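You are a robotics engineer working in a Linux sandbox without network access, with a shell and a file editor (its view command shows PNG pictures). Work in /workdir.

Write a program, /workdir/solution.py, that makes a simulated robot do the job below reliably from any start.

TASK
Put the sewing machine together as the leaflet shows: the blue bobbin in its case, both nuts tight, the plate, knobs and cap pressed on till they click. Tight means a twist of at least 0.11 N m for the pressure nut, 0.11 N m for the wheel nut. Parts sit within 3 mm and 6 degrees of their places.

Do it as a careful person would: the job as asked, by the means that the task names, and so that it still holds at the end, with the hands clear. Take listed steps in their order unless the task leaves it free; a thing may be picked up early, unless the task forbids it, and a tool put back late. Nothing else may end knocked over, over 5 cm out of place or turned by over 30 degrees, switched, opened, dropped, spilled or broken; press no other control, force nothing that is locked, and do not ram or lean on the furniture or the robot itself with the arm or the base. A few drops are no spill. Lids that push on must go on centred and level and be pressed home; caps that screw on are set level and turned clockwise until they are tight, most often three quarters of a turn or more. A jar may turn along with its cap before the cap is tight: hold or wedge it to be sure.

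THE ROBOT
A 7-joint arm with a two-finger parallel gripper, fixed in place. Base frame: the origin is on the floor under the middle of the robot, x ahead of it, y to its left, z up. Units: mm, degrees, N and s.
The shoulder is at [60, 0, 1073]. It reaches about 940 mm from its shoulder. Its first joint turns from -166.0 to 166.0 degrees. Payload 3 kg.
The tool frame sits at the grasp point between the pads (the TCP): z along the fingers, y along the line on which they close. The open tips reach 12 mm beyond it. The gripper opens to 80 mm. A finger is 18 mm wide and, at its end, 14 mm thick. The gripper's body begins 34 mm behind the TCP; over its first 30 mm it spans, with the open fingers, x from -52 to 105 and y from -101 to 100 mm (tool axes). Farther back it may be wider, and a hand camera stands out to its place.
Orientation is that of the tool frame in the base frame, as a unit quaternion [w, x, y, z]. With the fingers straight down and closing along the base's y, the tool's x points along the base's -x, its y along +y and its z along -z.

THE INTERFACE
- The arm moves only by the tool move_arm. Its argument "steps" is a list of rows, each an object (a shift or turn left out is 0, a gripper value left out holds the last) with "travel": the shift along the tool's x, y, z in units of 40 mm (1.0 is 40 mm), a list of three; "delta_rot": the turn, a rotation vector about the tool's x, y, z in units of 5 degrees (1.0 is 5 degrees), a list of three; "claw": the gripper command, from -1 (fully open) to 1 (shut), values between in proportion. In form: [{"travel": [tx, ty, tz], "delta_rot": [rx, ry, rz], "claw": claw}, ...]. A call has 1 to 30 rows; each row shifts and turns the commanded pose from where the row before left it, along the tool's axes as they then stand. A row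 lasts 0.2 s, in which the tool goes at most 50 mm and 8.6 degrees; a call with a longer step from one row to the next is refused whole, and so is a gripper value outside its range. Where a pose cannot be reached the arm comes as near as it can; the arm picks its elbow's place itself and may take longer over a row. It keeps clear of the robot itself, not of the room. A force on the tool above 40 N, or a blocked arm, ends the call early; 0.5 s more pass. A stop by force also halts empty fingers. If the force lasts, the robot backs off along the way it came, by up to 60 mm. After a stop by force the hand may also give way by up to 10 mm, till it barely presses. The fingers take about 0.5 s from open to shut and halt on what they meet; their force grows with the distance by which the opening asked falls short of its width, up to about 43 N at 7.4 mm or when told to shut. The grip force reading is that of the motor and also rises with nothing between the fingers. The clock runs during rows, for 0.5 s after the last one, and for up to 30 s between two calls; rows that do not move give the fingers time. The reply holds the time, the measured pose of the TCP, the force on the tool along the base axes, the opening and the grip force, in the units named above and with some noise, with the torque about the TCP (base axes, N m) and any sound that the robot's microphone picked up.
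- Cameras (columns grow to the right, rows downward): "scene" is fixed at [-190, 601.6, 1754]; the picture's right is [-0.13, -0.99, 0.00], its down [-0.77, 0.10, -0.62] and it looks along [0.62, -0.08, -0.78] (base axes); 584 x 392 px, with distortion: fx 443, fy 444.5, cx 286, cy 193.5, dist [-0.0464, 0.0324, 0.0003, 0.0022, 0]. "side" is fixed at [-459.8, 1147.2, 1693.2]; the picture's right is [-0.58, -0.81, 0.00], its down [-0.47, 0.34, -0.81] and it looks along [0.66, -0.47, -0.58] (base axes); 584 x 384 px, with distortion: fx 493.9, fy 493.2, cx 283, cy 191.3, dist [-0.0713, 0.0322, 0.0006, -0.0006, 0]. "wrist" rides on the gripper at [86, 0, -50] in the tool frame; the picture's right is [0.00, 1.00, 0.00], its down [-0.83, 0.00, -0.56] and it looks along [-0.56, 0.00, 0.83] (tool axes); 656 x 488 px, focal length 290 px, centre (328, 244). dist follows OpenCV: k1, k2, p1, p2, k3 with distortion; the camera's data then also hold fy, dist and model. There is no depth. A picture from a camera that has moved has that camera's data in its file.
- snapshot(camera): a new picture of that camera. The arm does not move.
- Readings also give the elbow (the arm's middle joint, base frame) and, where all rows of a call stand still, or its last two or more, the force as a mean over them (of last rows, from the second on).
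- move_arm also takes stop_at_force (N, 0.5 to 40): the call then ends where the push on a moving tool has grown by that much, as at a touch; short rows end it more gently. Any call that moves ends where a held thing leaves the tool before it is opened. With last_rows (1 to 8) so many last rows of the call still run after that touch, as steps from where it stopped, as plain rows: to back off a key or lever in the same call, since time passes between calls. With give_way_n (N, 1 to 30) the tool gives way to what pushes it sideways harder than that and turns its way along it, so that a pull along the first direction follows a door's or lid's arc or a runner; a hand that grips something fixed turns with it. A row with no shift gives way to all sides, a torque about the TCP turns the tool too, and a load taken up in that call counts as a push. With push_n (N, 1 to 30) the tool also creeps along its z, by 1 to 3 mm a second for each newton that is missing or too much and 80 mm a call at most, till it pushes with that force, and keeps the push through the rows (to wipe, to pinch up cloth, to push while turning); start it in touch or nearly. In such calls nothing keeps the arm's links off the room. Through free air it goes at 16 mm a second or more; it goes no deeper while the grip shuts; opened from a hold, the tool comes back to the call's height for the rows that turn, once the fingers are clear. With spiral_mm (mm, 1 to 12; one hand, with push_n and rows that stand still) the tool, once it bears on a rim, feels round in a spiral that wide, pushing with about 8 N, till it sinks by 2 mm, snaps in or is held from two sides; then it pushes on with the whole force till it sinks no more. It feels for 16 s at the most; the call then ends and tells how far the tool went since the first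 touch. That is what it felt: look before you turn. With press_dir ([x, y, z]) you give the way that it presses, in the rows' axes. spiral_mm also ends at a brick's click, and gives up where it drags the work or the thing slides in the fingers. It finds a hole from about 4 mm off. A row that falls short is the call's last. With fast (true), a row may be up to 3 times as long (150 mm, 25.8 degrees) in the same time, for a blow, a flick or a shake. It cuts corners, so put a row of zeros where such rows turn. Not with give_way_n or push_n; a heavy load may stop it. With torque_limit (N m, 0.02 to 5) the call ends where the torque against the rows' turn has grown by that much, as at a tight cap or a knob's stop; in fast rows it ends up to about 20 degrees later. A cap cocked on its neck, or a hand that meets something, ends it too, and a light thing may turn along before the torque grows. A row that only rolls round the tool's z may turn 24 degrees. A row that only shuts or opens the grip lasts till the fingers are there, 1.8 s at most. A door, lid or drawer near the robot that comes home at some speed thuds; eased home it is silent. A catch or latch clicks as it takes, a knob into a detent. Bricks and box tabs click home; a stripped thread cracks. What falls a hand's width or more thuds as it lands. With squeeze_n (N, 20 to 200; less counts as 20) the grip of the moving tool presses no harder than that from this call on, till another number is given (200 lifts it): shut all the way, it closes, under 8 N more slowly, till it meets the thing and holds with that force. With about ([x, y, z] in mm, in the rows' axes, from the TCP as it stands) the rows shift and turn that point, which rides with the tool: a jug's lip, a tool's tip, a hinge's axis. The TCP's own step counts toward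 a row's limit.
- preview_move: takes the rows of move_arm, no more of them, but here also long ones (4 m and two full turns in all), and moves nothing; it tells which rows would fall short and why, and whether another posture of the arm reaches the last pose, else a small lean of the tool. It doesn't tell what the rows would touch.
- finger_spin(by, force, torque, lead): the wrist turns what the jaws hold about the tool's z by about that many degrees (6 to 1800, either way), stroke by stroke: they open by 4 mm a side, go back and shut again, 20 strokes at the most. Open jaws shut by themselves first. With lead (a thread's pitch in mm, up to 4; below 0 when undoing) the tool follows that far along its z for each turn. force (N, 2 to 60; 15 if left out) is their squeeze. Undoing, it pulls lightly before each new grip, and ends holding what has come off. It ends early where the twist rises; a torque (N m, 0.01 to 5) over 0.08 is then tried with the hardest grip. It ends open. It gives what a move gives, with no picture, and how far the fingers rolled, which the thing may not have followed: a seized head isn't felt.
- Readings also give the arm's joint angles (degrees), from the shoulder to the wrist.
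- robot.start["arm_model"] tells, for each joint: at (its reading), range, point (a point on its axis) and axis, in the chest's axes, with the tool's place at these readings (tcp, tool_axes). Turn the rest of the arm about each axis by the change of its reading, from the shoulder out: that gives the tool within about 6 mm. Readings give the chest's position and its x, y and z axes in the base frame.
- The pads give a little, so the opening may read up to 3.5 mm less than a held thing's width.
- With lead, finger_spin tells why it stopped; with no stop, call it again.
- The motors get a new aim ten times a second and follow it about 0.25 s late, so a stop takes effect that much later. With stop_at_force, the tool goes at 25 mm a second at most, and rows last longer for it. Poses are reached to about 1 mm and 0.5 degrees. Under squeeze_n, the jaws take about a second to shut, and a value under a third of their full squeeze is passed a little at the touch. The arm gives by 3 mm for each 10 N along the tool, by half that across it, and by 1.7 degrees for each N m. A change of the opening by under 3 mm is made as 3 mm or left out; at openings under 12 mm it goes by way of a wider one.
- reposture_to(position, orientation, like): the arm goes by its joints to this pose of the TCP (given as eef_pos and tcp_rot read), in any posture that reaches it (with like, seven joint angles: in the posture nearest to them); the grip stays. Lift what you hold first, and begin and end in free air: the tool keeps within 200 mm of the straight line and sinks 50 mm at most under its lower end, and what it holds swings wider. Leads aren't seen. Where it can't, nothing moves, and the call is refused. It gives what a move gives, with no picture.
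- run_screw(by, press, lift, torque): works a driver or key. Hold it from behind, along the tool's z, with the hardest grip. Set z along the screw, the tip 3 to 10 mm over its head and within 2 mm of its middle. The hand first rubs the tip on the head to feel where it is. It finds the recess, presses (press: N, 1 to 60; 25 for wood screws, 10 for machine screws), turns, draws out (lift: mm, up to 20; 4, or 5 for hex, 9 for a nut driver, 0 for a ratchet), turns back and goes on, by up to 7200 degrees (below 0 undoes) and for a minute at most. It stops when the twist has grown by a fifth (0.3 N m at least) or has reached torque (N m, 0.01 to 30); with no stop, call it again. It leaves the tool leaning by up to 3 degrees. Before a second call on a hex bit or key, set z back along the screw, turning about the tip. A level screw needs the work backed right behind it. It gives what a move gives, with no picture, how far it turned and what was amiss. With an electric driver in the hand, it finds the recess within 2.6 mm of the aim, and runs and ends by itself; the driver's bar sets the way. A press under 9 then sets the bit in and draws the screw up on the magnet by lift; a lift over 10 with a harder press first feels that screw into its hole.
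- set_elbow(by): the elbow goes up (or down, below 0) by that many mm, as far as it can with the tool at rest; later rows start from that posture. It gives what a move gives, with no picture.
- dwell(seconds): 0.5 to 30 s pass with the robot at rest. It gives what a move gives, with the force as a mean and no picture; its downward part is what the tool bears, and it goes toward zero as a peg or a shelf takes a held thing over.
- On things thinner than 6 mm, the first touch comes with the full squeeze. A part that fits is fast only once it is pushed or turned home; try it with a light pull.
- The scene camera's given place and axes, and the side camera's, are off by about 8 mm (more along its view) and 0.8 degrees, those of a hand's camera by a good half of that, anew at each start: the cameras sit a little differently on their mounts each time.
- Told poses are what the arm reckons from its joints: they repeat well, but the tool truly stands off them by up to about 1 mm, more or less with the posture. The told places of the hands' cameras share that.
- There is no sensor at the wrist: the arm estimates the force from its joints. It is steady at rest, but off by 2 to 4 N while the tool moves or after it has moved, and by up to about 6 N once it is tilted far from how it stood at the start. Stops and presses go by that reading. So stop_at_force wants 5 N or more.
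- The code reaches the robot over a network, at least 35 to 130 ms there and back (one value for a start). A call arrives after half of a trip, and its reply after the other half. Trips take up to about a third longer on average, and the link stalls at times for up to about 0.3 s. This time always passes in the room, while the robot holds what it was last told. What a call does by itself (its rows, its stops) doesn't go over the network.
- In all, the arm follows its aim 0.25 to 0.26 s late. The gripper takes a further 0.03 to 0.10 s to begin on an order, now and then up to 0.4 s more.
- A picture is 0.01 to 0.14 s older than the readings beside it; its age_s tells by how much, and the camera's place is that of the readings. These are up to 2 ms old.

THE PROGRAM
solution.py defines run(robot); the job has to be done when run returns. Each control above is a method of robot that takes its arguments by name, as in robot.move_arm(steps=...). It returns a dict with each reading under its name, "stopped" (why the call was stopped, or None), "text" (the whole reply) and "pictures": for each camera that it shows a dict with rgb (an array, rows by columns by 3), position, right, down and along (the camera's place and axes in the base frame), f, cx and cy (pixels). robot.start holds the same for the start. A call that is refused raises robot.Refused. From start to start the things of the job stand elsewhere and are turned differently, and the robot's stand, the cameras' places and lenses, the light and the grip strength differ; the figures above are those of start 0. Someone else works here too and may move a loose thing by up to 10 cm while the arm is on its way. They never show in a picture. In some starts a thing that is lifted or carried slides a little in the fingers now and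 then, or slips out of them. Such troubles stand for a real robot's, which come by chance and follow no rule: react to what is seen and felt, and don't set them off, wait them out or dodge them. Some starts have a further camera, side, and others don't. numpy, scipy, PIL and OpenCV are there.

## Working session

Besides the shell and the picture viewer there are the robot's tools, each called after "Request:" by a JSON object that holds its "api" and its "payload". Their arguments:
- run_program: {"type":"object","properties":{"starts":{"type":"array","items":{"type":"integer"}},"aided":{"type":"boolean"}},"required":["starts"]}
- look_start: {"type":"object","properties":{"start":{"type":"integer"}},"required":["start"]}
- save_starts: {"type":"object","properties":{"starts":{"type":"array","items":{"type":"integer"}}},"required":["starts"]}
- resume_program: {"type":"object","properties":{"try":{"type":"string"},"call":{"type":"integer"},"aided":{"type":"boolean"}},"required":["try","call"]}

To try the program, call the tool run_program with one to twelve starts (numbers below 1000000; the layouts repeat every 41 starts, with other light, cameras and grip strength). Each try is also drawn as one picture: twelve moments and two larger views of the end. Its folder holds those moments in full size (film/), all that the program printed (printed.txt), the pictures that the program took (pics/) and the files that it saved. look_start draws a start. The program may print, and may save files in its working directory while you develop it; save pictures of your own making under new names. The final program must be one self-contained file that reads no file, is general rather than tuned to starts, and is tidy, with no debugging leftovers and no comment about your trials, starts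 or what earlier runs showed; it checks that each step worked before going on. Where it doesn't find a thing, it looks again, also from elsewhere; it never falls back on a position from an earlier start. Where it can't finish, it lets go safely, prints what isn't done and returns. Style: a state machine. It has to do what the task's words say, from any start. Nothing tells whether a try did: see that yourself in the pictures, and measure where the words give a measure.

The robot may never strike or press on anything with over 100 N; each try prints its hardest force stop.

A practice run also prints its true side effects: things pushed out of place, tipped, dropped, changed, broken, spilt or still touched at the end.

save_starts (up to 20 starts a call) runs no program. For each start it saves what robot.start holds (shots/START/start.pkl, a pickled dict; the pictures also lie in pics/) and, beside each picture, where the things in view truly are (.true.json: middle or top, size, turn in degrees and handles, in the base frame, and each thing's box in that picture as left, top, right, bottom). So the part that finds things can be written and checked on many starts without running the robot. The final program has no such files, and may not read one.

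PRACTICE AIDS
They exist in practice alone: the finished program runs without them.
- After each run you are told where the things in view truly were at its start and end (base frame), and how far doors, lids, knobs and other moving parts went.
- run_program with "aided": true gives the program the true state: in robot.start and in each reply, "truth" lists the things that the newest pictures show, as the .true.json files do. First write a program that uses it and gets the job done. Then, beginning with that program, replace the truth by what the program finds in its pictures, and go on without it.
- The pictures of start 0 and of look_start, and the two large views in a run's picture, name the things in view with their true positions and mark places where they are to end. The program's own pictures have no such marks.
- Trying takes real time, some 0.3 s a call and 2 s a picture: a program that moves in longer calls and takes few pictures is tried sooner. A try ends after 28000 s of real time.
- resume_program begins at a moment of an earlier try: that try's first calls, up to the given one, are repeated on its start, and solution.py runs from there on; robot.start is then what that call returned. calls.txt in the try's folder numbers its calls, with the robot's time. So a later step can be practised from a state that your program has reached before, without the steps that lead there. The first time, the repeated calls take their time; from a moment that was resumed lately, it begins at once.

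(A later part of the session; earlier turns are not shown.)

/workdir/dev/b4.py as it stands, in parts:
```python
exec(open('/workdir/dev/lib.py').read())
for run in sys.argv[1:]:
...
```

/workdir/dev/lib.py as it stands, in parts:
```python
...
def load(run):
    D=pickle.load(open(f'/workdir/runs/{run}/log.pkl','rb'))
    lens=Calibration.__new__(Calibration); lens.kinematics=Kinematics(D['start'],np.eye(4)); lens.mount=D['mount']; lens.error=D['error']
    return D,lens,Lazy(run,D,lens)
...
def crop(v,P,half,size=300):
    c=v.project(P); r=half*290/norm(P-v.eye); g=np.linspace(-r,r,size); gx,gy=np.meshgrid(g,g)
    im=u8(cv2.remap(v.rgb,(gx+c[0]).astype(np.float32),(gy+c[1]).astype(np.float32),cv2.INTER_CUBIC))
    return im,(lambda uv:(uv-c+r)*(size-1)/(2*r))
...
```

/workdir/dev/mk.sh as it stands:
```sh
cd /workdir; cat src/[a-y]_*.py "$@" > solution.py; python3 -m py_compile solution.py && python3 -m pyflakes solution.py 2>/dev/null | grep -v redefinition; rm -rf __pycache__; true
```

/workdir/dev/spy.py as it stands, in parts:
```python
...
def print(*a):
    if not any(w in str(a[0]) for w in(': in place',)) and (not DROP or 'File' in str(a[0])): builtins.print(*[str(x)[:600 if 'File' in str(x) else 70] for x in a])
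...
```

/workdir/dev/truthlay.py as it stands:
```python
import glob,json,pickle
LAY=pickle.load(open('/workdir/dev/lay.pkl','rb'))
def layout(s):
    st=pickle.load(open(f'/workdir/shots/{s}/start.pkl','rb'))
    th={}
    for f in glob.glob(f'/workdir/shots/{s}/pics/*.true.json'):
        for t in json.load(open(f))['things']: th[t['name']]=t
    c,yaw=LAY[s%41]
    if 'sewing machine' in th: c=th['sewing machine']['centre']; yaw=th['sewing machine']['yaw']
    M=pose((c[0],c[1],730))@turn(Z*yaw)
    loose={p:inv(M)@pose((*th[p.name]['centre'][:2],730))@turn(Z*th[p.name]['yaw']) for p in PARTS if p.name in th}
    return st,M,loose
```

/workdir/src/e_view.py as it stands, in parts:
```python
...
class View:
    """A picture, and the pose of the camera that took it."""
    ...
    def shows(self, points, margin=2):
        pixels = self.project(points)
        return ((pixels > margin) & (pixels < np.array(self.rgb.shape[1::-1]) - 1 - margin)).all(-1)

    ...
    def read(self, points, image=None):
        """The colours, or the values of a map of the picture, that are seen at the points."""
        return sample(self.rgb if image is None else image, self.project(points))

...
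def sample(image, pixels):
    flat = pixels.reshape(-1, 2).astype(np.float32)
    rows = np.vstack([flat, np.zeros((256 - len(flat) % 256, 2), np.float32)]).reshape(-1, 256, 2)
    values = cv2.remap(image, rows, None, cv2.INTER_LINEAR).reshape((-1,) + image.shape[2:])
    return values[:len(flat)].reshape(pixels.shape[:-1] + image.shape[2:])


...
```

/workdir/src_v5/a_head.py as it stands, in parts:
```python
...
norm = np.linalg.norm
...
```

View /workdir/runs/036_start148/film.png

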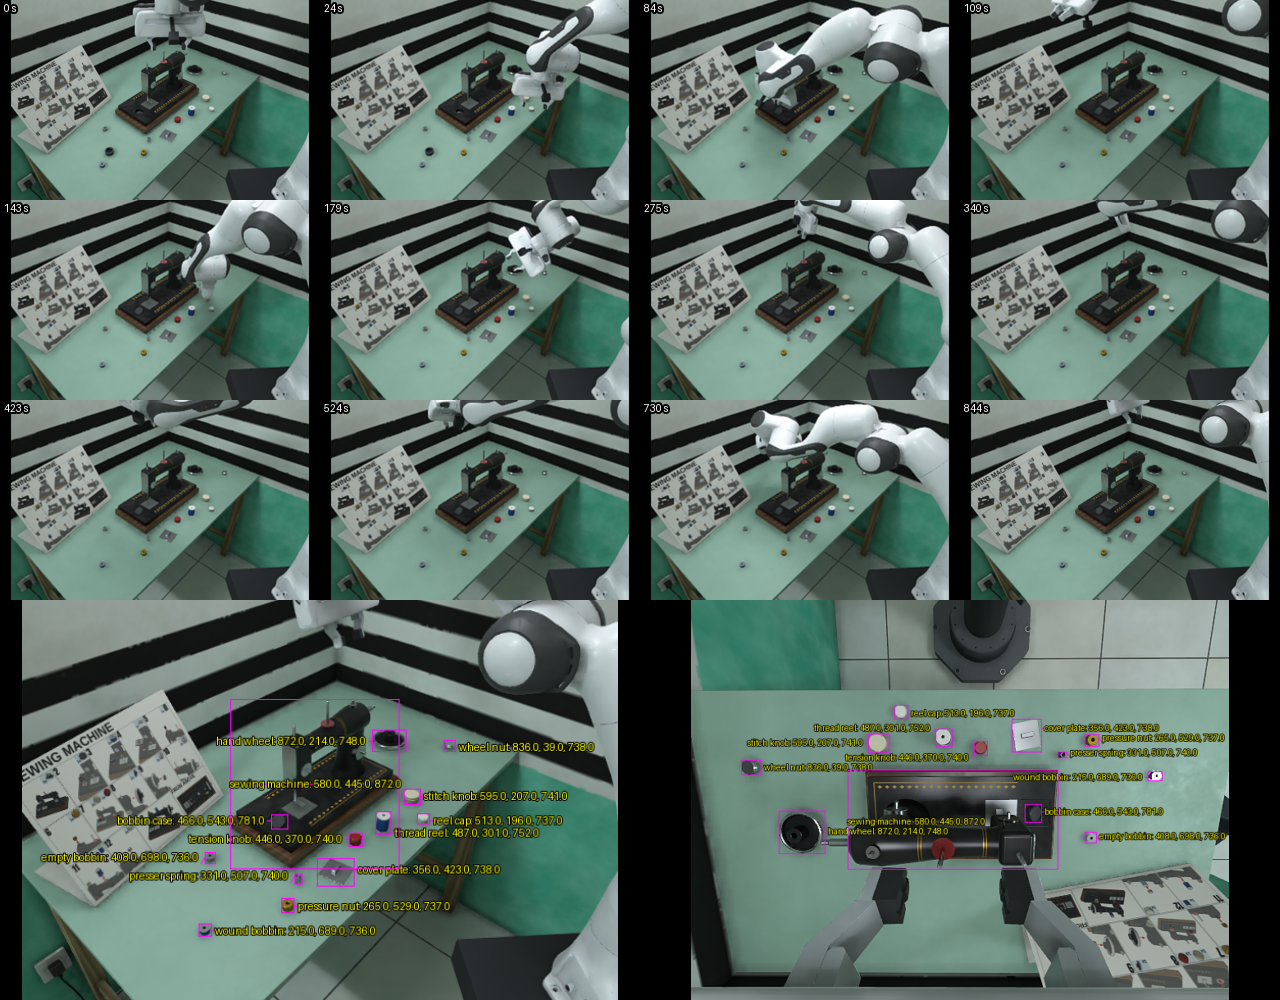

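```bash
cd /workdir/runs/036_start148; ls; ls pics | wc -l; ls pics | head -60 | tr '\n' ' '; sed -n 1,90p calls.txt | cut -c1-220; cat ../../dev/spy.py
```

```text
calls.txt
film
film.png
pics
printed.txt
solution.py
194
000_scene.json 000_scene.png 000_side.json 000_side.png 000_wrist.json 000_wrist.png 004_wrist.json 004_wrist.png 009_wrist.json 009_wrist.png 016_wrist.json 016_wrist.png 025_wrist.json 025_wrist.png 031_wrist.json 031_wrist.png 034_wrist.json 034_wrist.png 039_wrist.json 039_wrist.png 045_wrist.json 045_wrist.png 050_wrist.json 050_wrist.png 060_wrist.json 060_wrist.png 064_wrist.json 064_wrist.png 072_wrist.json 072_wrist.png 079_wrist.json 079_wrist.png 085_wrist.json 085_wrist.png 090_wrist.json 090_wrist.png 095_wrist.json 095_wrist.png 100_wrist.json 100_wrist.png 107_wrist.json 107_wrist.png 111_wrist.json 111_wrist.png 117_wrist.json 117_wrist.png 125_wrist.json 125_wrist.png 131_wrist.json 131_wrist.png 136_wrist.json 136_wrist.png 140_wrist.json 140_wrist.png 147_wrist.json 147_wrist.png 154_wrist.json 154_wrist.png 158_wrist.json 158_wrist.png 1 2.0 s reposture_to
2 3.9 s reposture_to
3 4.7 s move_arm
4 4.8 s snapshot
5 6.9 s reposture_to
6 8.7 s reposture_to
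7 9.6 s move_arm
8 9.7 s snapshot
9 11.9 s reposture_to
10 14.1 s reposture_to
11 16.3 s reposture_to
12 17.1 s move_arm
13 17.2 s snapshot
14 19.4 s reposture_to
15 21.5 s reposture_to
16 23.6 s reposture_to
17 25.7 s reposture_to
18 27.8 s reposture_to
19 28.7 s move_arm
20 28.8 s snapshot
21 31.0 s reposture_to
22 33.1 s reposture_to
23 35.2 s reposture_to
24 36.0 s move_arm
25 36.1 s snapshot
26 39.0 s reposture_to
27 39.8 s move_arm
28 39.9 s snapshot
29 44.2 s reposture_to
30 45.2 s reposture_to
31 46.0 s move_arm
32 46.1 s snapshot
33 71.2 s reposture_to
34 72.8 s reposture_to
35 73.9 s move_arm
36 74.7 s move_arm
37 74.8 s snapshot
38 76.1 s move_arm
39 77.8 s move_arm
40 78.6 s move_arm
41 78.7 s snapshot
42 80.2 s move_arm
43 82.2 s move_arm
44 83.6 s reposture_to
45 84.6 s move_arm
46 86.8 s reposture_to
47 88.4 s reposture_to
48 89.2 s move_arm
49 89.3 s snapshot
50 91.3 s reposture_to
51 92.9 s reposture_to
52 93.7 s move_arm
53 93.9 s snapshot
54 96.7 s reposture_to
55 99.4 s reposture_to
56 102.8 s reposture_to
57 103.8 s reposture_to
58 104.6 s move_arm
59 104.7 s snapshot
60 107.0 s reposture_to
61 109.1 s reposture_to
62 111.3 s reposture_to
63 113.4 s reposture_to
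64 114.2 s move_arm
65 114.3 s snapshot
66 116.3 s reposture_to
67 118.2 s reposture_to
68 120.4 s reposture_to
69 121.2 s move_arm
70 121.3 s snapshot
71 123.0 s reposture_to
72 124.7 s reposture_to
73 125.5 s move_arm
74 125.6 s snapshot
75 135.4 s reposture_to
76 137.2 s reposture_to
77 138.1 s move_arm
78 138.2 s snapshot
79 140.7 s reposture_to
80 142.0 s reposture_to
81 142.8 s move_arm
82 142.9 s snapshot
83 146.9 s reposture_to
84 148.8 s reposture_to
85 150.8 s reposture_to
86 152.4 s reposture_to
87 153.2 s move_arm
88 153.3 s snapshot
89 155.2 s reposture_to
90 156.9 s reposture_to


# ---- development only
import pickle, traceback, time
np.set_printoptions(suppress=True,precision=2,linewidth=220)
STATES=('find_machine','survey','search','search_seat','choose','approach','grasp','lift','set_down','bring','aim','insert','press','spin','stroke','release','verify','back_off','give_up','finish')
DROP={}; ONLY=(); MAXCALLS=1400
_identify=identify
def identify(views,place,radius,parts,missing,screens):
    r=_identify(views,place,radius,parts,missing,screens)
    if r[1] and (r[0]>.22 or parts is not missing):
        c,tilt=SPY.true(r[1]); m=carry(r[2],r[1].middle)
        SPY.say('     ',('suspect' if parts is missing else 'EXAMINED'),r[1].name,len(views),'v r%.0f'%radius,'%.2f'%r[0],m.round(),slant_of(r[2]),'true',c.round(),tilt)
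    return r
_fit=fit_outline; FITS=[]
def fit_outline(views,part,T,freedom,solids=(),step=1.0):
    r=_fit(views,part,T,freedom,solids,step)
    if SPY.state in('approach','grasp','aim','verify'): FITS.append((SPY.state,part.name,round(float(r[1]),2),(inv(T)@r[0])[:3,3].round(1),len(SPY.log)-1,freedom[2]))
    return r
class Spy(Job):
    def __init__(s,robot):
        global SPY; SPY=s
        s.log=[]; s.truth={}; s.state=''; s.calls=0; s.shots=0; s.lines=[]; s.trace=[]; s.t_lift=0; s.dropped=Counter(); s.skipped=[]; s.info=''
        s.rng=np.random.default_rng(int(abs(robot.start['pictures']['wrist']['rgb'].astype(int).sum())))
        Job.__init__(s,Tap(robot,s))
    @property
    def to_do(s): return [p for p in PARTS if p not in s.plan.mounted and (not ONLY or p.name in ONLY or s.state=='survey')]
    def say(s,*a): s.lines.append(' '.join(str(x) for x in a))
    def snap(s):
        v=Job.snap(s); d=s.robot.last
        s.log.append(dict(name=s.state+(' '+s.part.name if s.part else ''),pic={k:x for k,x in d['pictures']['wrist'].items() if k!='rgb'},reading={k:v.reading[k] for k in('eef_pos','tcp_rot','grip_width','joint angles')},shot=s.shots,aim=s.arm.aim,truth=d.get('truth'),origin=s.arm.origin,hold=s.hold,loose={p.name:T for p,T in s.plan.loose.items()},mounted=[p.name for p in s.plan.mounted],call=s.calls))
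        for t in d.get('truth') or []:
            o=s.truth.get(t['name']); s.truth[t['name']]=t
            if o and (norm(np.subtract(o['centre'],t['centre']))>2.5 or abs(o['tilt']-t['tilt'])>5) and not (s.part and t['name']==s.part.name and s.state in('aim','verify')):
                s.say('   !moved',t['name'],carry(inv(s.arm.origin),o['centre']).round(),'->',carry(inv(s.arm.origin),t['centre']).round(),'tilt',t['tilt'],'in',s.state)
        return v
    def true(s,p): t=s.truth.get(p.name); return (carry(inv(s.arm.origin),t['centre']),t['tilt']) if t else (np.zeros(3),-1)
    def in_seat(s,part,views,highest):
        h=Job.in_seat(s,part,views,highest); views=[v for v in views if carry(inv(part.seat),v.eye)[2]>part.height]; T,sc=fit_outline(views,part,part.seat@pose(Z*highest/2),(1,1,highest/2+4,0,0,0)); c,tilt=s.true(part)
        s.info=f'{(inv(part.seat)@T)[:3,3]} {sc:.2f} {len(views)}v true {carry(inv(part.seat),c)-part.middle} {tilt}'; return h
    def after_setback(s,t):
        s.say('   TROUBLE',s.state,str(t)[:110],s.arm.reading['time'],FITS[-1][2:5] if s.state in('approach','grasp','aim','verify') and FITS else ''); return Job.after_setback(s,t)
    def drop(s):
        s.dropped[s.part]+=1; s.say('   FORCED DROP',s.part.name,'at',s.arm.tool[:3,3].round(),'tilt %.0f'%np.degrees(np.arccos((s.arm.tool@s.hold)[2,2].clip(-1,1))))
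        s.arm.open_to(s.grip.width+5); s.arm.send([{}]*3); s.arm.shut(); raise Trouble('forced drop')
    def bring(s):
        if s.dropped[s.part]<DROP.get(s.part.name,0):
            r=[s.arm.joints,*s.arm.route(s.grip.mount.joints,s.plan.obstacles()+[TABLE])]
            q=np.vstack([np.linspace(a,b,int(np.abs(a-b).max()/3)+4) for a,b in zip(r,r[1:])]); k=min(int(s.rng.uniform(0,1.25)*len(q)),len(q)-1)
            s.arm.travel(s.arm.kinematics.forward(q[k])[0],q[k],s.plan.obstacles()+[TABLE]); s.drop()
        return Job.bring(s)
    def finish(s):
        if DROP and s.to_do:
            p=s.to_do[0]; s.say('   SKIP',p.name,*s.true(p)); s.skipped.append(p.name); s.plan.loose.pop(p,None); s.plan.mounted.append(p); return s.search
        return Job.finish(s)
    def run(s):
        for n in STATES:
            if hasattr(s,n): setattr(s,n,s.wrap(n,getattr(s,n)))
        try: Job.run(s)
        except Exception: print(traceback.format_exc()[-600:])
        finally: s.save()
        import resource; u=resource.getrusage(resource.RUSAGE_SELF); builtins.print('rss %.0f cpu %.0f'%(u.ru_maxrss/1e3,u.ru_utime+u.ru_stime))
        if s.skipped: builtins.print('skipped',s.skipped)
    def save(s):
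        open('spy.txt','w').write('\n'.join(s.lines)+'\n')
        pickle.dump(dict(fits=FITS,log=s.log,trace=s.trace,origin=s.arm.origin,error=s.calibration.error,start={k:x for k,x in s.robot.start.items() if k not in('pictures','truth')},mount=s.calibration.mount),open('log.pkl','wb'))
    def wrap(s,n,f):
        def g():
            s.state=n; H=s.hold; t0=s.arm.reading['time']
            if n=='lift': s.t_lift=t0
            try: return f()
            finally:
                o=''
                if n=='survey': o=f'{s.arm.origin[:3,3]} found {len(s.plan.loose)} {s.calibration.error[6:]}'
                if n=='search' and s.arm.reading['time']>t0: o=f'took {s.arm.reading["time"]-t0:.0f} missing {[p.name for p in s.missing]}'
                if n=='choose' and s.grip: o=f'lean {np.degrees(np.arccos(np.clip(-s.grip.hold[2,2],-1,1))):.0f} {"direct" if s.grip.mount else "ASIDE %.0f"%s.grip.slant} cost {s.grip.way.cost:.1f}'
                if n=='grasp': o=f'w{s.arm.opening} g{s.arm.reading["gripper_force"]}'
                if n=='aim' and s.hold is not None:
                    c,tilt=s.true(s.part); tr=carry(inv(s.log[-1]['aim']@H),c)-s.part.middle; est=carry(inv(H)@s.hold,s.part.middle)-s.part.middle
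                    s.say('   SLID' if (tilt>=0 and norm(tr)>2) or norm(est)>2 else '   hold',s.part.name,'t%.0f'%(t0-s.t_lift),'est',est,turn_of(inv(H)@s.hold)[1].round(),'true',tr,tilt)
                if n in('insert','press') and s.hold is not None: o=f'h{s.height():.1f} F{s.arm.force@s.part.seat[:3,:3]} off{(inv(s.part.seat)@s.line)[:2,3]}'
                if n in('verify','search_seat'): o=s.info
                if len(o) or n in('set_down','back_off','spin','stroke','give_up'): s.say(f'#{s.calls} {n} {s.part.name if s.part else ""}',o)
        return g
class Tap:
    def __init__(s,robot,spy): s.r=robot; s.spy=spy; s.start=robot.start; s.Refused=robot.Refused
    def __getattr__(s,n):
        def f(**k):
            t0=s.spy.arm.reading['time']
            if s.spy.calls>MAXCALLS: raise KeyError('call cap')
            try: s.last=d=getattr(s.r,n)(**k)
            except s.Refused as e:
                s.spy.say('   REFUSED',n,s.spy.state,str(e)[:200],s.spy.arm.joints,np.round(k.get('like',0))); raise
            s.spy.calls+=1; s.spy.shots+=k.get('camera')=='wrist'
            s.spy.trace.append((s.spy.calls,s.spy.state,s.spy.part.name if s.spy.part else '',n,{x:k[x] for x in k if x!='steps'},len(k.get('steps',())),{x:d[x] for x in d if x not in('pictures','truth','text')}))
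            if 'left the tool' in str(d.get('stopped')): s.spy.say('   SLIP',s.spy.part.name,'carried %.1f..%.1f s'%(t0-s.spy.t_lift,d['time']-s.spy.t_lift),'at',carry(inv(s.spy.arm.origin),d['eef_pos']).round())
            if d.get('heard') or (d.get('stopped') and 'as much as was asked' not in d['stopped']) or 'spiral_mm' in k:
                s.spy.say(f'   #{s.spy.calls} {s.spy.state} {n}',d.get('heard') or '',(d.get('stopped') or '')[:110],{x:d[x] for x in d if x not in ('stops so far','time','eef_pos','tcp_rot','ft_force','mean force','ft_torque','gripper_force','joint angles','elbow','chest position','chest axes',"joints allow a turn about the tool's z of",'text','stopped','pictures','truth','taken','heard','grip_width')})
            return d
        return f
import builtins
def print(*a):
    if not any(w in str(a[0]) for w in(': in place',)) and (not DROP or 'File' in str(a[0])): builtins.print(*[str(x)[:600 if 'File' in str(x) else 70] for x in a])
def run(robot): Spy(robot).run()
```

```bash
cd /workdir; cat > dev/c1.py <<'E'
exec(open('/workdir/dev/lib.py').read())
run,P=sys.argv[1],np.array(eval(sys.argv[2]),float)
ims=[]
for f in sorted(_g.glob(f'/workdir/runs/{run}/pics/*_wrist.json'),key=lambda f:int(f.split('/')[-1].split('_')[0])):
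    d=json.load(open(f)); d['rgb']=cv2.imread(f[:-4]+'png')[...,::-1]; v=View(d)
    n=int(f.split('/')[-1].split('_')[0])
    if n>=int(sys.argv[3]) and v.shows(P[None],20)[0]: ims.append((norm(v.eye-P),n,v))
ims.sort(key=lambda x:x[0]); out=[]; seen=[]
for d,n,v in ims:
    if any(norm(v.eye-e)<30 for e in seen): continue
    seen.append(v.eye); im=crop(v,P,50,300)[0]; cv2.putText(im,f'{n} {d:.0f}',(3,15),0,.5,(255,255,0)); out.append(im)
out=out[:12]
while len(out)%4: out.append(out[0]*0)
cv2.imwrite('/tmp/c1.png',np.vstack([np.hstack(out[i:i+4]) for i in range(0,len(out),4)])[...,::-1])
E
python3 dev/c1.py 036_start148 "(466,543,781)" 62
```

```text
(no output)
```

View /tmp/c1.png

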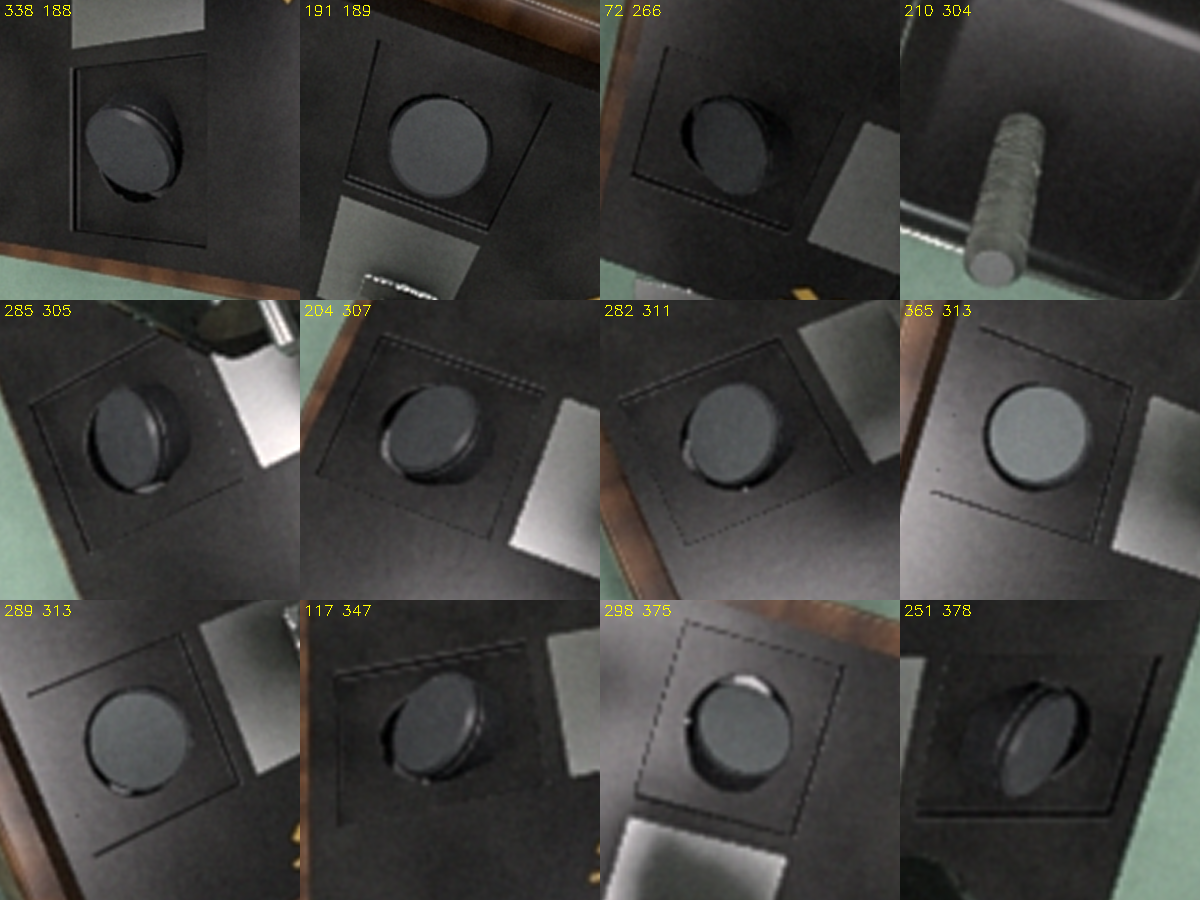

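```bash
cd /workdir; python3 -c "
import random; random.seed(); s=random.sample(range(1000,999999),30); print(s); print([x%41 for x in s])" | tee dev/starts.txt
```

```text
[811113, 764582, 793791, 484929, 795312, 209944, 149522, 41644, 435602, 701074, 294893, 264181, 164955, 466712, 244263, 726586, 129275, 884718, 236637, 633868, 228770, 110319, 20749, 810874, 284817, 934013, 784498, 219501, 593825, 623403]
[10, 14, 31, 22, 35, 24, 36, 29, 18, 15, 21, 18, 12, 9, 26, 25, 2, 20, 26, 8, 31, 29, 3, 17, 31, 33, 4, 28, 22, 39]
```

Request:
{"api": "run_program", "payload": {"starts": [811113,764582,793791,484929,795312,209944]}}

```text
start 811113: the program ran to its end; ended at 1421 s after 884 calls; force stops 0; side effects: none; picture: runs/037_start811113/film.png
truly, at the start (base frame, mm): bobbin case middle [214.0, 565.0, 738.0], turned -5.0 degrees; wound bobbin middle [299.0, 497.0, 736.0], turned -91.0 degrees; presser spring middle [757.0, 263.0, 740.0], turned -144.0 degrees; hand wheel middle [927.0, 189.0, 748.0], turned 55.0 degrees; thread reel middle [410.0, 459.0, 752.0], turned -112.0 degrees; empty bobbin middle [278.0, 719.0, 736.0], turned -143.0 degrees; cover plate middle [393.0, 726.0, 738.0], turned 126.0 degrees; pressure nut middle [358.0, 438.0, 737.0], turned 54.0 degrees; tension knob middle [343.0, 616.0, 740.0], turned -18.0 degrees; stitch knob middle [499.0, 377.0, 741.0], turned 21.0 degrees; wheel nut middle [514.0, 268.0, 738.0], turned -105.0 degrees; reel cap middle [622.0, 244.0, 737.0], turned 130.0 degrees
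truly, at the end (base frame, mm): bobbin case middle [499.0, 580.0, 773.0], turned -50.0 degrees; wound bobbin middle [498.0, 581.0, 775.0], turned -120.0 degrees; presser spring middle [564.0, 540.0, 972.0], turned -114.0 degrees; hand wheel middle [743.0, 353.0, 930.0], turned 45.0 degrees; thread reel middle [632.0, 463.0, 980.0], turned -98.0 degrees; empty bobbin middle [699.0, 397.0, 976.0], turned 142.0 degrees; cover plate middle [499.0, 581.0, 790.0], turned -45.0 degrees; pressure nut middle [564.0, 540.0, 989.0], turned 11.0 degrees; tension knob middle [535.0, 508.0, 895.0], turned 135.0 degrees; stitch knob middle [663.0, 366.0, 855.0], turned 135.0 degrees; wheel nut middle [761.0, 334.0, 930.0], turned 46.0 degrees; reel cap middle [633.0, 463.0, 1010.0], turned 146.0 degrees; sewing machine middle [615.0, 481.0, 872.0], turned -45.0 degrees
bobbin case: in place
wound bobbin: in place
cover plate: in place
presser spring: in place
pressure nut: in place
stitch knob: in place
tension knob: in place
hand wheel: in place
wheel nut: in place
empty bobbin: in place
thread reel: in place
reel cap: in place
The machine is put together.

start 764582: the program ran to its end; ended at 1707 s after 980 calls; force stops 0; side effects: none; picture: runs/037_start764582/film.png
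truly, at the start (base frame, mm): bobbin case middle [381.0, 391.0, 738.0], turned -60.0 degrees; wound bobbin middle [410.0, 636.0, 736.0], turned -92.0 degrees; presser spring middle [425.0, 294.0, 740.0], turned -150.0 degrees; hand wheel middle [850.0, 124.0, 748.0], turned 87.0 degrees; thread reel middle [707.0, 35.0, 752.0], turned -24.0 degrees; empty bobbin middle [337.0, 432.0, 736.0], turned -3.0 degrees; cover plate middle [271.0, 674.0, 738.0], turned 120.0 degrees; pressure nut middle [498.0, 227.0, 737.0], turned -148.0 degrees; tension knob middle [342.0, 591.0, 740.0], turned 28.0 degrees; stitch knob middle [581.0, 226.0, 741.0], turned 26.0 degrees; wheel nut middle [645.0, 162.0, 738.0], turned 41.0 degrees; reel cap middle [628.0, 107.0, 737.0], turned -138.0 degrees
truly, at the end (base frame, mm): bobbin case middle [499.0, 509.0, 773.0], turned -105.0 degrees; wound bobbin middle [500.0, 509.0, 775.0], turned -122.0 degrees; presser spring middle [564.0, 469.0, 972.0], turned -135.0 degrees; hand wheel middle [743.0, 283.0, 930.0], turned 45.0 degrees; thread reel middle [633.0, 393.0, 980.0], turned 6.0 degrees; empty bobbin middle [699.0, 327.0, 976.0], turned 12.0 degrees; cover plate middle [498.0, 510.0, 790.0], turned -45.0 degrees; pressure nut middle [564.0, 470.0, 989.0], turned 12.0 degrees; tension knob middle [535.0, 437.0, 895.0], turned 135.0 degrees; stitch knob middle [663.0, 296.0, 855.0], turned 135.0 degrees; wheel nut middle [761.0, 264.0, 930.0], turned -135.0 degrees; reel cap middle [633.0, 393.0, 1010.0], turned -123.0 degrees; sewing machine middle [615.0, 410.0, 872.0], turned -45.0 degrees
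bobbin case: in place
wound bobbin: in place
cover plate: in place
presser spring: in place
pressure nut: a move was stopped: stopped in row 6: the held thing left the tool; the commanded pose is now the measured one
pressure nut: in place
stitch knob: in place
tension knob: the arm was stopped on its way: the held thing left the tool; the commanded pose is now the measured one
tension knob: in place
hand wheel: in place
wheel nut: in place
empty bobbin: in place
thread reel: in place
reel cap: in place
The machine is put together.

start 793791: the program ran to its end; ended at 1276 s after 729 calls; force stops 0; side effects: none; picture: runs/037_start793791/film.png
truly, at the start (base frame, mm): bobbin case middle [213.0, 626.0, 738.0], turned 148.0 degrees; wound bobbin middle [439.0, 157.0, 736.0], turned 60.0 degrees; presser spring middle [214.0, 353.0, 740.0], turned -155.0 degrees; hand wheel middle [822.0, 121.0, 748.0], turned 109.0 degrees; thread reel middle [411.0, 230.0, 752.0], turned 132.0 degrees; empty bobbin middle [275.0, 701.0, 736.0], turned 27.0 degrees; cover plate middle [357.0, 595.0, 738.0], turned 19.0 degrees; pressure nut middle [357.0, 317.0, 737.0], turned 49.0 degrees; tension knob middle [497.0, 177.0, 740.0], turned 38.0 degrees; stitch knob middle [674.0, 163.0, 741.0], turned 64.0 degrees; wheel nut middle [732.0, 62.0, 738.0], turned -60.0 degrees; reel cap middle [654.0, 101.0, 737.0], turned -95.0 degrees; sewing machine middle [509.0, 375.0, 872.0], turned -45.0 degrees
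truly, at the end (base frame, mm): bobbin case middle [393.0, 474.0, 773.0], turned 99.0 degrees; wound bobbin middle [393.0, 474.0, 775.0], turned 60.0 degrees; presser spring middle [458.0, 434.0, 972.0], turned -124.0 degrees; hand wheel middle [636.0, 247.0, 930.0], turned 45.0 degrees; thread reel middle [526.0, 357.0, 980.0], turned 147.0 degrees; empty bobbin middle [592.0, 291.0, 976.0], turned 27.0 degrees; cover plate middle [392.0, 474.0, 790.0], turned -45.0 degrees; pressure nut middle [458.0, 434.0, 989.0], turned 33.0 degrees; tension knob middle [429.0, 402.0, 895.0], turned 135.0 degrees; stitch knob middle [557.0, 260.0, 855.0], turned 135.0 degrees; wheel nut middle [655.0, 228.0, 930.0], turned 45.0 degrees; reel cap middle [527.0, 357.0, 1010.0], turned -79.0 degrees; sewing machine middle [509.0, 375.0, 872.0], turned -45.0 degrees
bobbin case: it is no longer where it was
bobbin case: in place
wound bobbin: in place
cover plate: in place
presser spring: in place
pressure nut: in place
stitch knob: in place
tension knob: in place
hand wheel: in place
wheel nut: in place
empty bobbin: in place
thread reel: in place
reel cap: in place
The machine is put together.

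start 484929: the program ran to its end; ended at 1188 s after 746 calls; force stops 0; side effects: none; picture: runs/037_start484929/film.png
truly, at the start (base frame, mm): bobbin case middle [101.0, 634.0, 738.0], turned 105.0 degrees; wound bobbin middle [228.0, 487.0, 736.0], turned 86.0 degrees; presser spring middle [317.0, 379.0, 740.0], turned 101.0 degrees; hand wheel middle [786.0, 291.0, 748.0], turned 44.0 degrees; thread reel middle [501.0, 318.0, 752.0], turned -150.0 degrees; empty bobbin middle [203.0, 811.0, 736.0], turned 126.0 degrees; cover plate middle [260.0, 704.0, 738.0], turned -21.0 degrees; pressure nut middle [181.0, 618.0, 737.0], turned 120.0 degrees; tension knob middle [291.0, 418.0, 740.0], turned -82.0 degrees; stitch knob middle [269.0, 543.0, 741.0], turned 30.0 degrees; wheel nut middle [359.0, 434.0, 738.0], turned -79.0 degrees; reel cap middle [446.0, 251.0, 737.0], turned 105.0 degrees
truly, at the end (base frame, mm): bobbin case middle [393.0, 615.0, 773.0], turned 46.0 degrees; wound bobbin middle [392.0, 616.0, 775.0], turned 41.0 degrees; presser spring middle [458.0, 576.0, 972.0], turned 146.0 degrees; hand wheel middle [636.0, 389.0, 930.0], turned 45.0 degrees; thread reel middle [527.0, 499.0, 980.0], turned -165.0 degrees; empty bobbin middle [592.0, 433.0, 976.0], turned 126.0 degrees; cover plate middle [392.0, 616.0, 790.0], turned -45.0 degrees; pressure nut middle [458.0, 576.0, 989.0], turned 90.0 degrees; tension knob middle [429.0, 543.0, 895.0], turned -45.0 degrees; stitch knob middle [557.0, 402.0, 855.0], turned 135.0 degrees; wheel nut middle [655.0, 370.0, 930.0], turned -135.0 degrees; reel cap middle [527.0, 499.0, 1010.0], turned 119.0 degrees; sewing machine middle [509.0, 516.0, 872.0],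 turned -45.0 degrees
bobbin case: in place
wound bobbin: in place
cover plate: in place
presser spring: in place
pressure nut: in place
stitch knob: in place
tension knob: in place
hand wheel: in place
wheel nut: in place
empty bobbin: in place
thread reel: in place
reel cap: in place
The machine is put together.

start 795312: the program ran to its end; ended at 2827 s after 1297 calls; force stops 0; side effects: none; picture: runs/037_start795312/film.png
truly, at the start (base frame, mm): bobbin case middle [311.0, 614.0, 738.0], turned -33.0 degrees; wound bobbin middle [223.0, 441.0, 736.0], turned 56.0 degrees; presser spring middle [261.0, 632.0, 740.0], turned -177.0 degrees; hand wheel middle [811.0, 145.0, 748.0], turned 90.0 degrees; thread reel middle [622.0, 64.0, 752.0], turned 120.0 degrees; empty bobbin middle [241.0, 326.0, 736.0], turned 155.0 degrees; cover plate middle [149.0, 636.0, 738.0], turned -103.0 degrees; pressure nut middle [210.0, 532.0, 737.0], turned 108.0 degrees; tension knob middle [379.0, 181.0, 740.0], turned 47.0 degrees; stitch knob middle [468.0, 112.0, 741.0], turned 45.0 degrees; wheel nut middle [311.0, 313.0, 738.0], turned 174.0 degrees; reel cap middle [352.0, 277.0, 737.0], turned 66.0 degrees; sewing machine middle [474.0, 410.0, 872.0], turned -45.0 degrees
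truly, at the end (base frame, mm): bobbin case middle [311.0, 614.0, 738.0], turned -33.0 degrees; wound bobbin middle [223.0, 441.0, 736.0], turned 56.0 degrees; presser spring middle [261.0, 632.0, 740.0], turned -177.0 degrees; hand wheel middle [811.0, 145.0, 748.0], turned 90.0 degrees; thread reel middle [622.0, 64.0, 752.0], turned 120.0 degrees; empty bobbin middle [241.0, 326.0, 736.0], turned 155.0 degrees; cover plate middle [149.0, 636.0, 738.0], turned -103.0 degrees; pressure nut middle [210.0, 532.0, 737.0], turned 108.0 degrees; tension knob middle [379.0, 181.0, 740.0], turned 47.0 degrees; stitch knob middle [468.0, 112.0, 741.0], turned 45.0 degrees; wheel nut middle [311.0, 313.0, 738.0], turned 174.0 degrees; reel cap middle [352.0, 277.0, 737.0], turned 66.0 degrees; sewing machine middle [474.0, 410.0, 872.0], turned -45.0 degrees
machine: the pictures of the machine do not agree
machine: the pictures of the machine do not agree
machine: the pictures of the machine do not agree
bobbin case: it is not in the fingers
bobbin case: it is not found
bobbin case: it is not found
bobbin case: it is not found
bobbin case: it is not found
Not done: bobbin case, wound bobbin, cover plate, presser spring, pressure nut, stitch knob, tension knob, hand wheel, wheel nut, empty bobbin, thread reel, reel cap

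start 209944: the program ran to its end; ended at 896 s after 411 calls; force stops 0; side effects: none; picture: runs/037_start209944/film.png
truly, at the start (base frame, mm): bobbin case middle [119.0, 477.0, 738.0], turned -115.0 degrees; wound bobbin middle [275.0, 317.0, 736.0], turned 88.0 degrees; presser spring middle [295.0, 188.0, 740.0], turned 79.0 degrees; hand wheel middle [553.0, 122.0, 748.0], turned -140.0 degrees; thread reel middle [409.0, 96.0, 752.0], turned 155.0 degrees; empty bobbin middle [201.0, 654.0, 736.0], turned -79.0 degrees; cover plate middle [121.0, 624.0, 738.0], turned -159.0 degrees; pressure nut middle [320.0, 235.0, 737.0], turned 108.0 degrees; tension knob middle [257.0, 251.0, 740.0], turned -166.0 degrees; stitch knob middle [678.0, 308.0, 741.0], turned 118.0 degrees; wheel nut middle [569.0, -7.0, 738.0], turned 54.0 degrees; reel cap middle [675.0, 189.0, 737.0], turned -156.0 degrees
truly, at the end (base frame, mm): bobbin case middle [286.0, 509.0, 773.0], turned -176.0 degrees; wound bobbin middle [286.0, 509.0, 775.0], turned 28.0 degrees; presser spring middle [352.0, 470.0, 972.0], turned 140.0 degrees; hand wheel middle [531.0, 283.0, 930.0], turned -135.0 degrees; thread reel middle [420.0, 392.0, 980.0], turned 155.0 degrees; empty bobbin middle [487.0, 327.0, 976.0], turned -154.0 degrees; cover plate middle [286.0, 510.0, 790.0], turned 135.0 degrees; pressure nut middle [352.0, 470.0, 989.0], turned 167.0 degrees; tension knob middle [323.0, 437.0, 895.0], turned 135.0 degrees; stitch knob middle [451.0, 296.0, 855.0], turned 135.0 degrees; wheel nut middle [549.0, 264.0, 930.0], turned 45.0 degrees; reel cap middle [421.0, 393.0, 1010.0], turned -157.0 degrees; sewing machine middle [403.0, 410.0, 872.0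], turned -45.0 degrees
bobbin case: in place
wound bobbin: in place
cover plate: in place
presser spring: in place
pressure nut: in place
stitch knob: in place
tension knob: in place
hand wheel: in place
wheel nut: in place
empty bobbin: in place
thread reel: in place
reel cap: in place
The machine is put together.
```

View /workdir/runs/037_start795312/film.png

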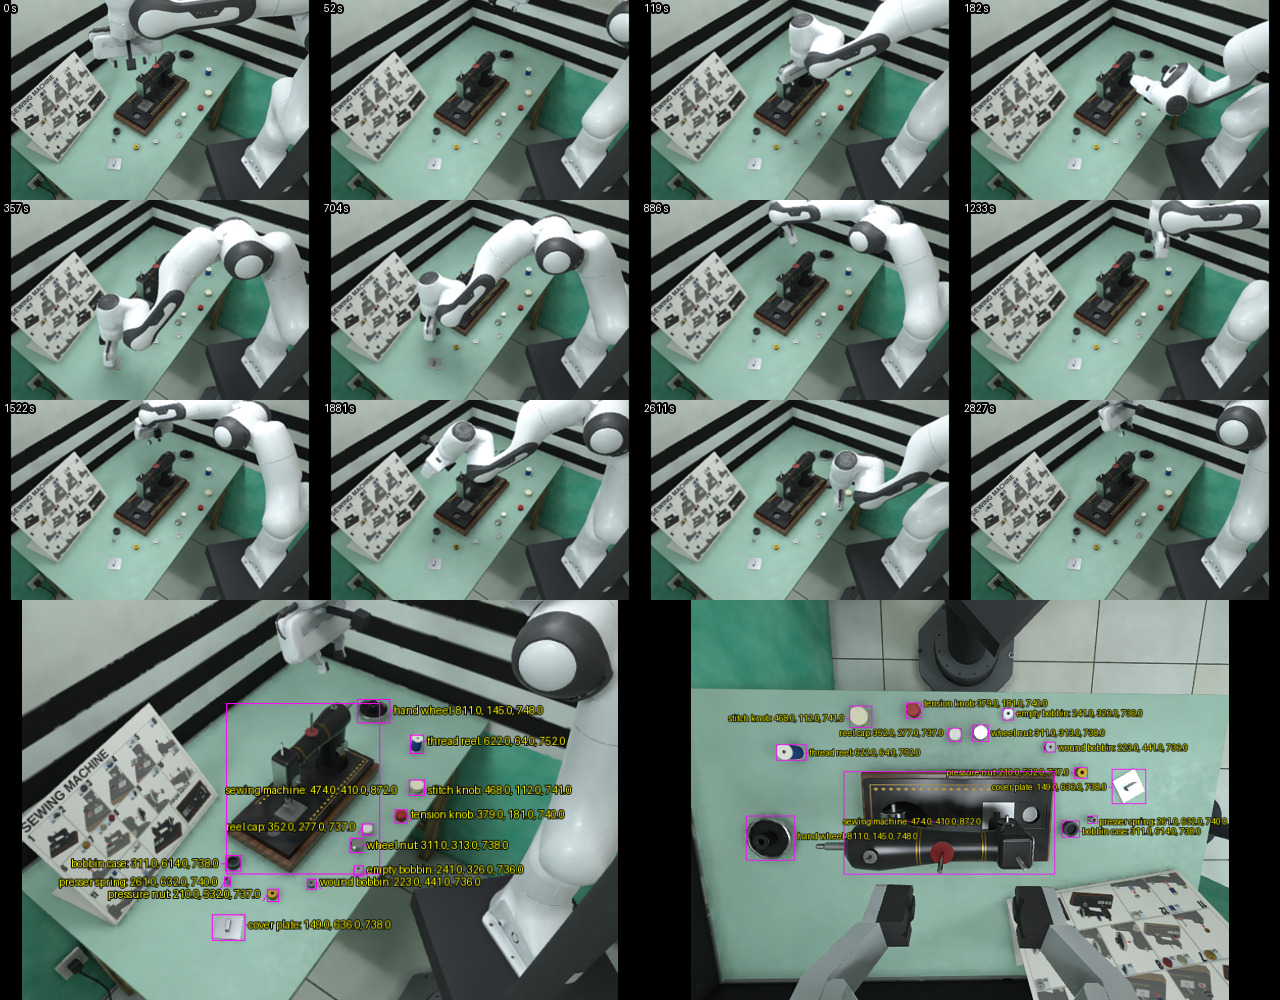

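```bash
cd /workdir/runs/037_start795312; ls pics | grep wrist.png | sort -n | head -50 | tr '\n' ' '; cat pics/004_wrist.json 2>/dev/null | head -30; cat pics/000_wrist.json; grep -n snapshot calls.txt | head -50 | cut -d: -f2 | tr '\n' ';'; cat ../../dev/mont.py
```

```text
000_wrist.png 003_wrist.png 008_wrist.png 015_wrist.png 024_wrist.png 031_wrist.png 034_wrist.png 039_wrist.png 043_wrist.png 047_wrist.png 051_wrist.png 058_wrist.png 067_wrist.png 074_wrist.png 077_wrist.png 082_wrist.png 088_wrist.png 094_wrist.png 098_wrist.png 106_wrist.png 114_wrist.png 120_wrist.png 124_wrist.png 128_wrist.png 133_wrist.png 138_wrist.png 143_wrist.png 149_wrist.png 157_wrist.png 163_wrist.png 167_wrist.png 171_wrist.png 177_wrist.png 184_wrist.png 190_wrist.png 196_wrist.png 199_wrist.png 203_wrist.png 207_wrist.png 211_wrist.png 215_wrist.png 220_wrist.png 223_wrist.png 227_wrist.png 231_wrist.png 234_wrist.png 238_wrist.png 242_wrist.png 245_wrist.png 249_wrist.png {"position": [131.5, 516.0, 1273.2], "right": [0.0004, 1.0, -0.0009], "down": [0.827, 0.0001, 0.5622], "along": [0.5622, -0.001, -0.827], "f": 290.1, "cx": 328.0, "cy": 244.0, "age_s": 0.021}3 3.6 s snapshot;7 7.8 s snapshot;13 16.5 s snapshot;20 28.4 s snapshot;25 36.0 s snapshot;28 40.7 s snapshot;32 47.6 s snapshot;34 51.7 s snapshot;35 51.8 s snapshot;36 51.9 s snapshot;39 55.6 s snapshot;42 59.1 s snapshot;48 67.7 s snapshot;55 79.6 s snapshot;60 87.2 s snapshot;63 91.9 s snapshot;67 98.9 s snapshot;71 106.1 s snapshot;72 106.2 s snapshot;73 106.4 s snapshot;77 112.6 s snapshot;81 116.9 s snapshot;87 125.6 s snapshot;94 137.5 s snapshot;99 145.1 s snapshot;102 149.8 s snapshot;106 156.7 s snapshot;109 161.8 s snapshot;110 161.9 s snapshot;111 162.1 s snapshot;115 166.7 s snapshot;119 171.0 s snapshot;125 179.6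 s snapshot;132 191.5 s snapshot;137 199.1 s snapshot;140 203.8 s snapshot;144 210.8 s snapshot;149 239.9 s snapshot;155 249.5 s snapshot;161 258.9 s snapshot;166 294.8 s snapshot;169 298.9 s snapshot;173 305.8 s snapshot;176 316.5 s snapshot;180 321.5 s snapshot;184 328.4 s snapshot;188 337.3 s snapshot;191 341.5 s snapshot;195 348.4 s snapshot;198 358.1 s snapshot;import pickle,sys
from PIL import Image, ImageDraw
def mont(ims,cols,scale=1,labels=None,out='/tmp/a.png'):
    ims=[Image.fromarray(i) if not isinstance(i,Image.Image) else i for i in ims]
    W=int(max(i.size[0] for i in ims)*scale);H=int(max(i.size[1] for i in ims)*scale)
    M=Image.new('RGB',(W*cols,H*((len(ims)+cols-1)//cols))); D=ImageDraw.Draw(M)
    for k,i in enumerate(ims):
        M.paste(i.resize((int(i.size[0]*scale),int(i.size[1]*scale)),Image.BICUBIC),((k%cols)*W,(k//cols)*H))
        if labels: D.text(((k%cols)*W+3,(k//cols)*H+3),str(labels[k]),fill=(255,255,0))
    M.save(out)
```

```bash
cd /workdir; echo "MAXCALLS=146" > dev/short.py; sh dev/mk.sh dev/spy.py dev/short.py; tail -3 solution.py
```

```text
    if not any(w in str(a[0]) for w in(': in place',)) and (not DROP or 'File' in str(a[0])): builtins.print(*[str(x)[:600 if 'File' in str(x) else 70] for x in a])
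def run(robot): Spy(robot).run()
MAXCALLS=146
```

Request:
{"api": "run_program", "payload": {"starts": [795312], "aided": true}}

```text
start 795312: the program ran to its end; ended at 231 s after 147 calls; force stops 0; side effects: none; picture: runs/038_start795312/film.png
truly, at the start (base frame, mm): bobbin case middle [311.0, 614.0, 738.0], turned -33.0 degrees; wound bobbin middle [223.0, 441.0, 736.0], turned 56.0 degrees; presser spring middle [261.0, 632.0, 740.0], turned -177.0 degrees; hand wheel middle [811.0, 145.0, 748.0], turned 90.0 degrees; thread reel middle [622.0, 64.0, 752.0], turned 120.0 degrees; empty bobbin middle [241.0, 326.0, 736.0], turned 155.0 degrees; cover plate middle [149.0, 636.0, 738.0], turned -103.0 degrees; pressure nut middle [210.0, 532.0, 737.0], turned 108.0 degrees; tension knob middle [379.0, 181.0, 740.0], turned 47.0 degrees; stitch knob middle [468.0, 112.0, 741.0], turned 45.0 degrees; wheel nut middle [311.0, 313.0, 738.0], turned 174.0 degrees; reel cap middle [352.0, 277.0, 737.0], turned 66.0 degrees; sewing machine middle [474.0, 410.0, 872.0], turned -45.0 degrees
truly, at the end (base frame, mm): bobbin case middle [358.0, 509.0, 773.0], turned -62.0 degrees; wound bobbin middle [354.0, 496.0, 787.0], turned 7.0 degrees; presser spring middle [261.0, 632.0, 740.0], turned -177.0 degrees; hand wheel middle [811.0, 145.0, 748.0], turned 90.0 degrees; thread reel middle [622.0, 64.0, 752.0], turned 120.0 degrees; empty bobbin middle [241.0, 326.0, 736.0], turned 155.0 degrees; cover plate middle [149.0, 636.0, 738.0], turned -103.0 degrees; pressure nut middle [210.0, 532.0, 737.0], turned 108.0 degrees; tension knob middle [379.0, 181.0, 740.0], turned 47.0 degrees; stitch knob middle [468.0, 112.0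, 741.0], turned 45.0 degrees; wheel nut middle [311.0, 313.0, 738.0], turned 174.0 degrees; reel cap middle [352.0, 277.0, 737.0], turned 66.0 degrees; sewing machine middle [474.0, 410.0, 872.0], turned -45.0 degrees; leaflet middle [419.0, 839.0, 863.0], turned -35.0 degrees
machine: the pictures of the machine do not agree
machine: the pictures of the machine do not agree
wound bobbin: the arm was stopped on its way: the held thing left the 
 self.arm.open_to(self.grip.width + room)
    ~~~~~~~~~~~~~~~~^^^^^^^^^^^^^^^^^^^^^^^^
  File "solution.py", line 561, in open_to
    self.send([{"claw": float(np.clip(1 - width / 40, -1, 1))}])
    ~~~~~~~~~^^^^^^^^^^^^^^^^^^^^^^^^^^^^^^^^^^^^^^^^^^^^^^^^^^^
  File "solution.py", line 531, in send
    return self.note(self.robot.move_arm(steps=rows, **options))
                     ~~~~~~~~~~~~~~~~~~~^^^^^^^^^^^^^^^^^^^^^^^
  File "solution.py", line 2046, in f
    if s.spy.calls>MAXCALLS: raise KeyError('call cap')
                             ^^^^^^^^^^^^^^^^^^^^^^^^^^
KeyError: 'call cap'

rss 255 cpu 30
```

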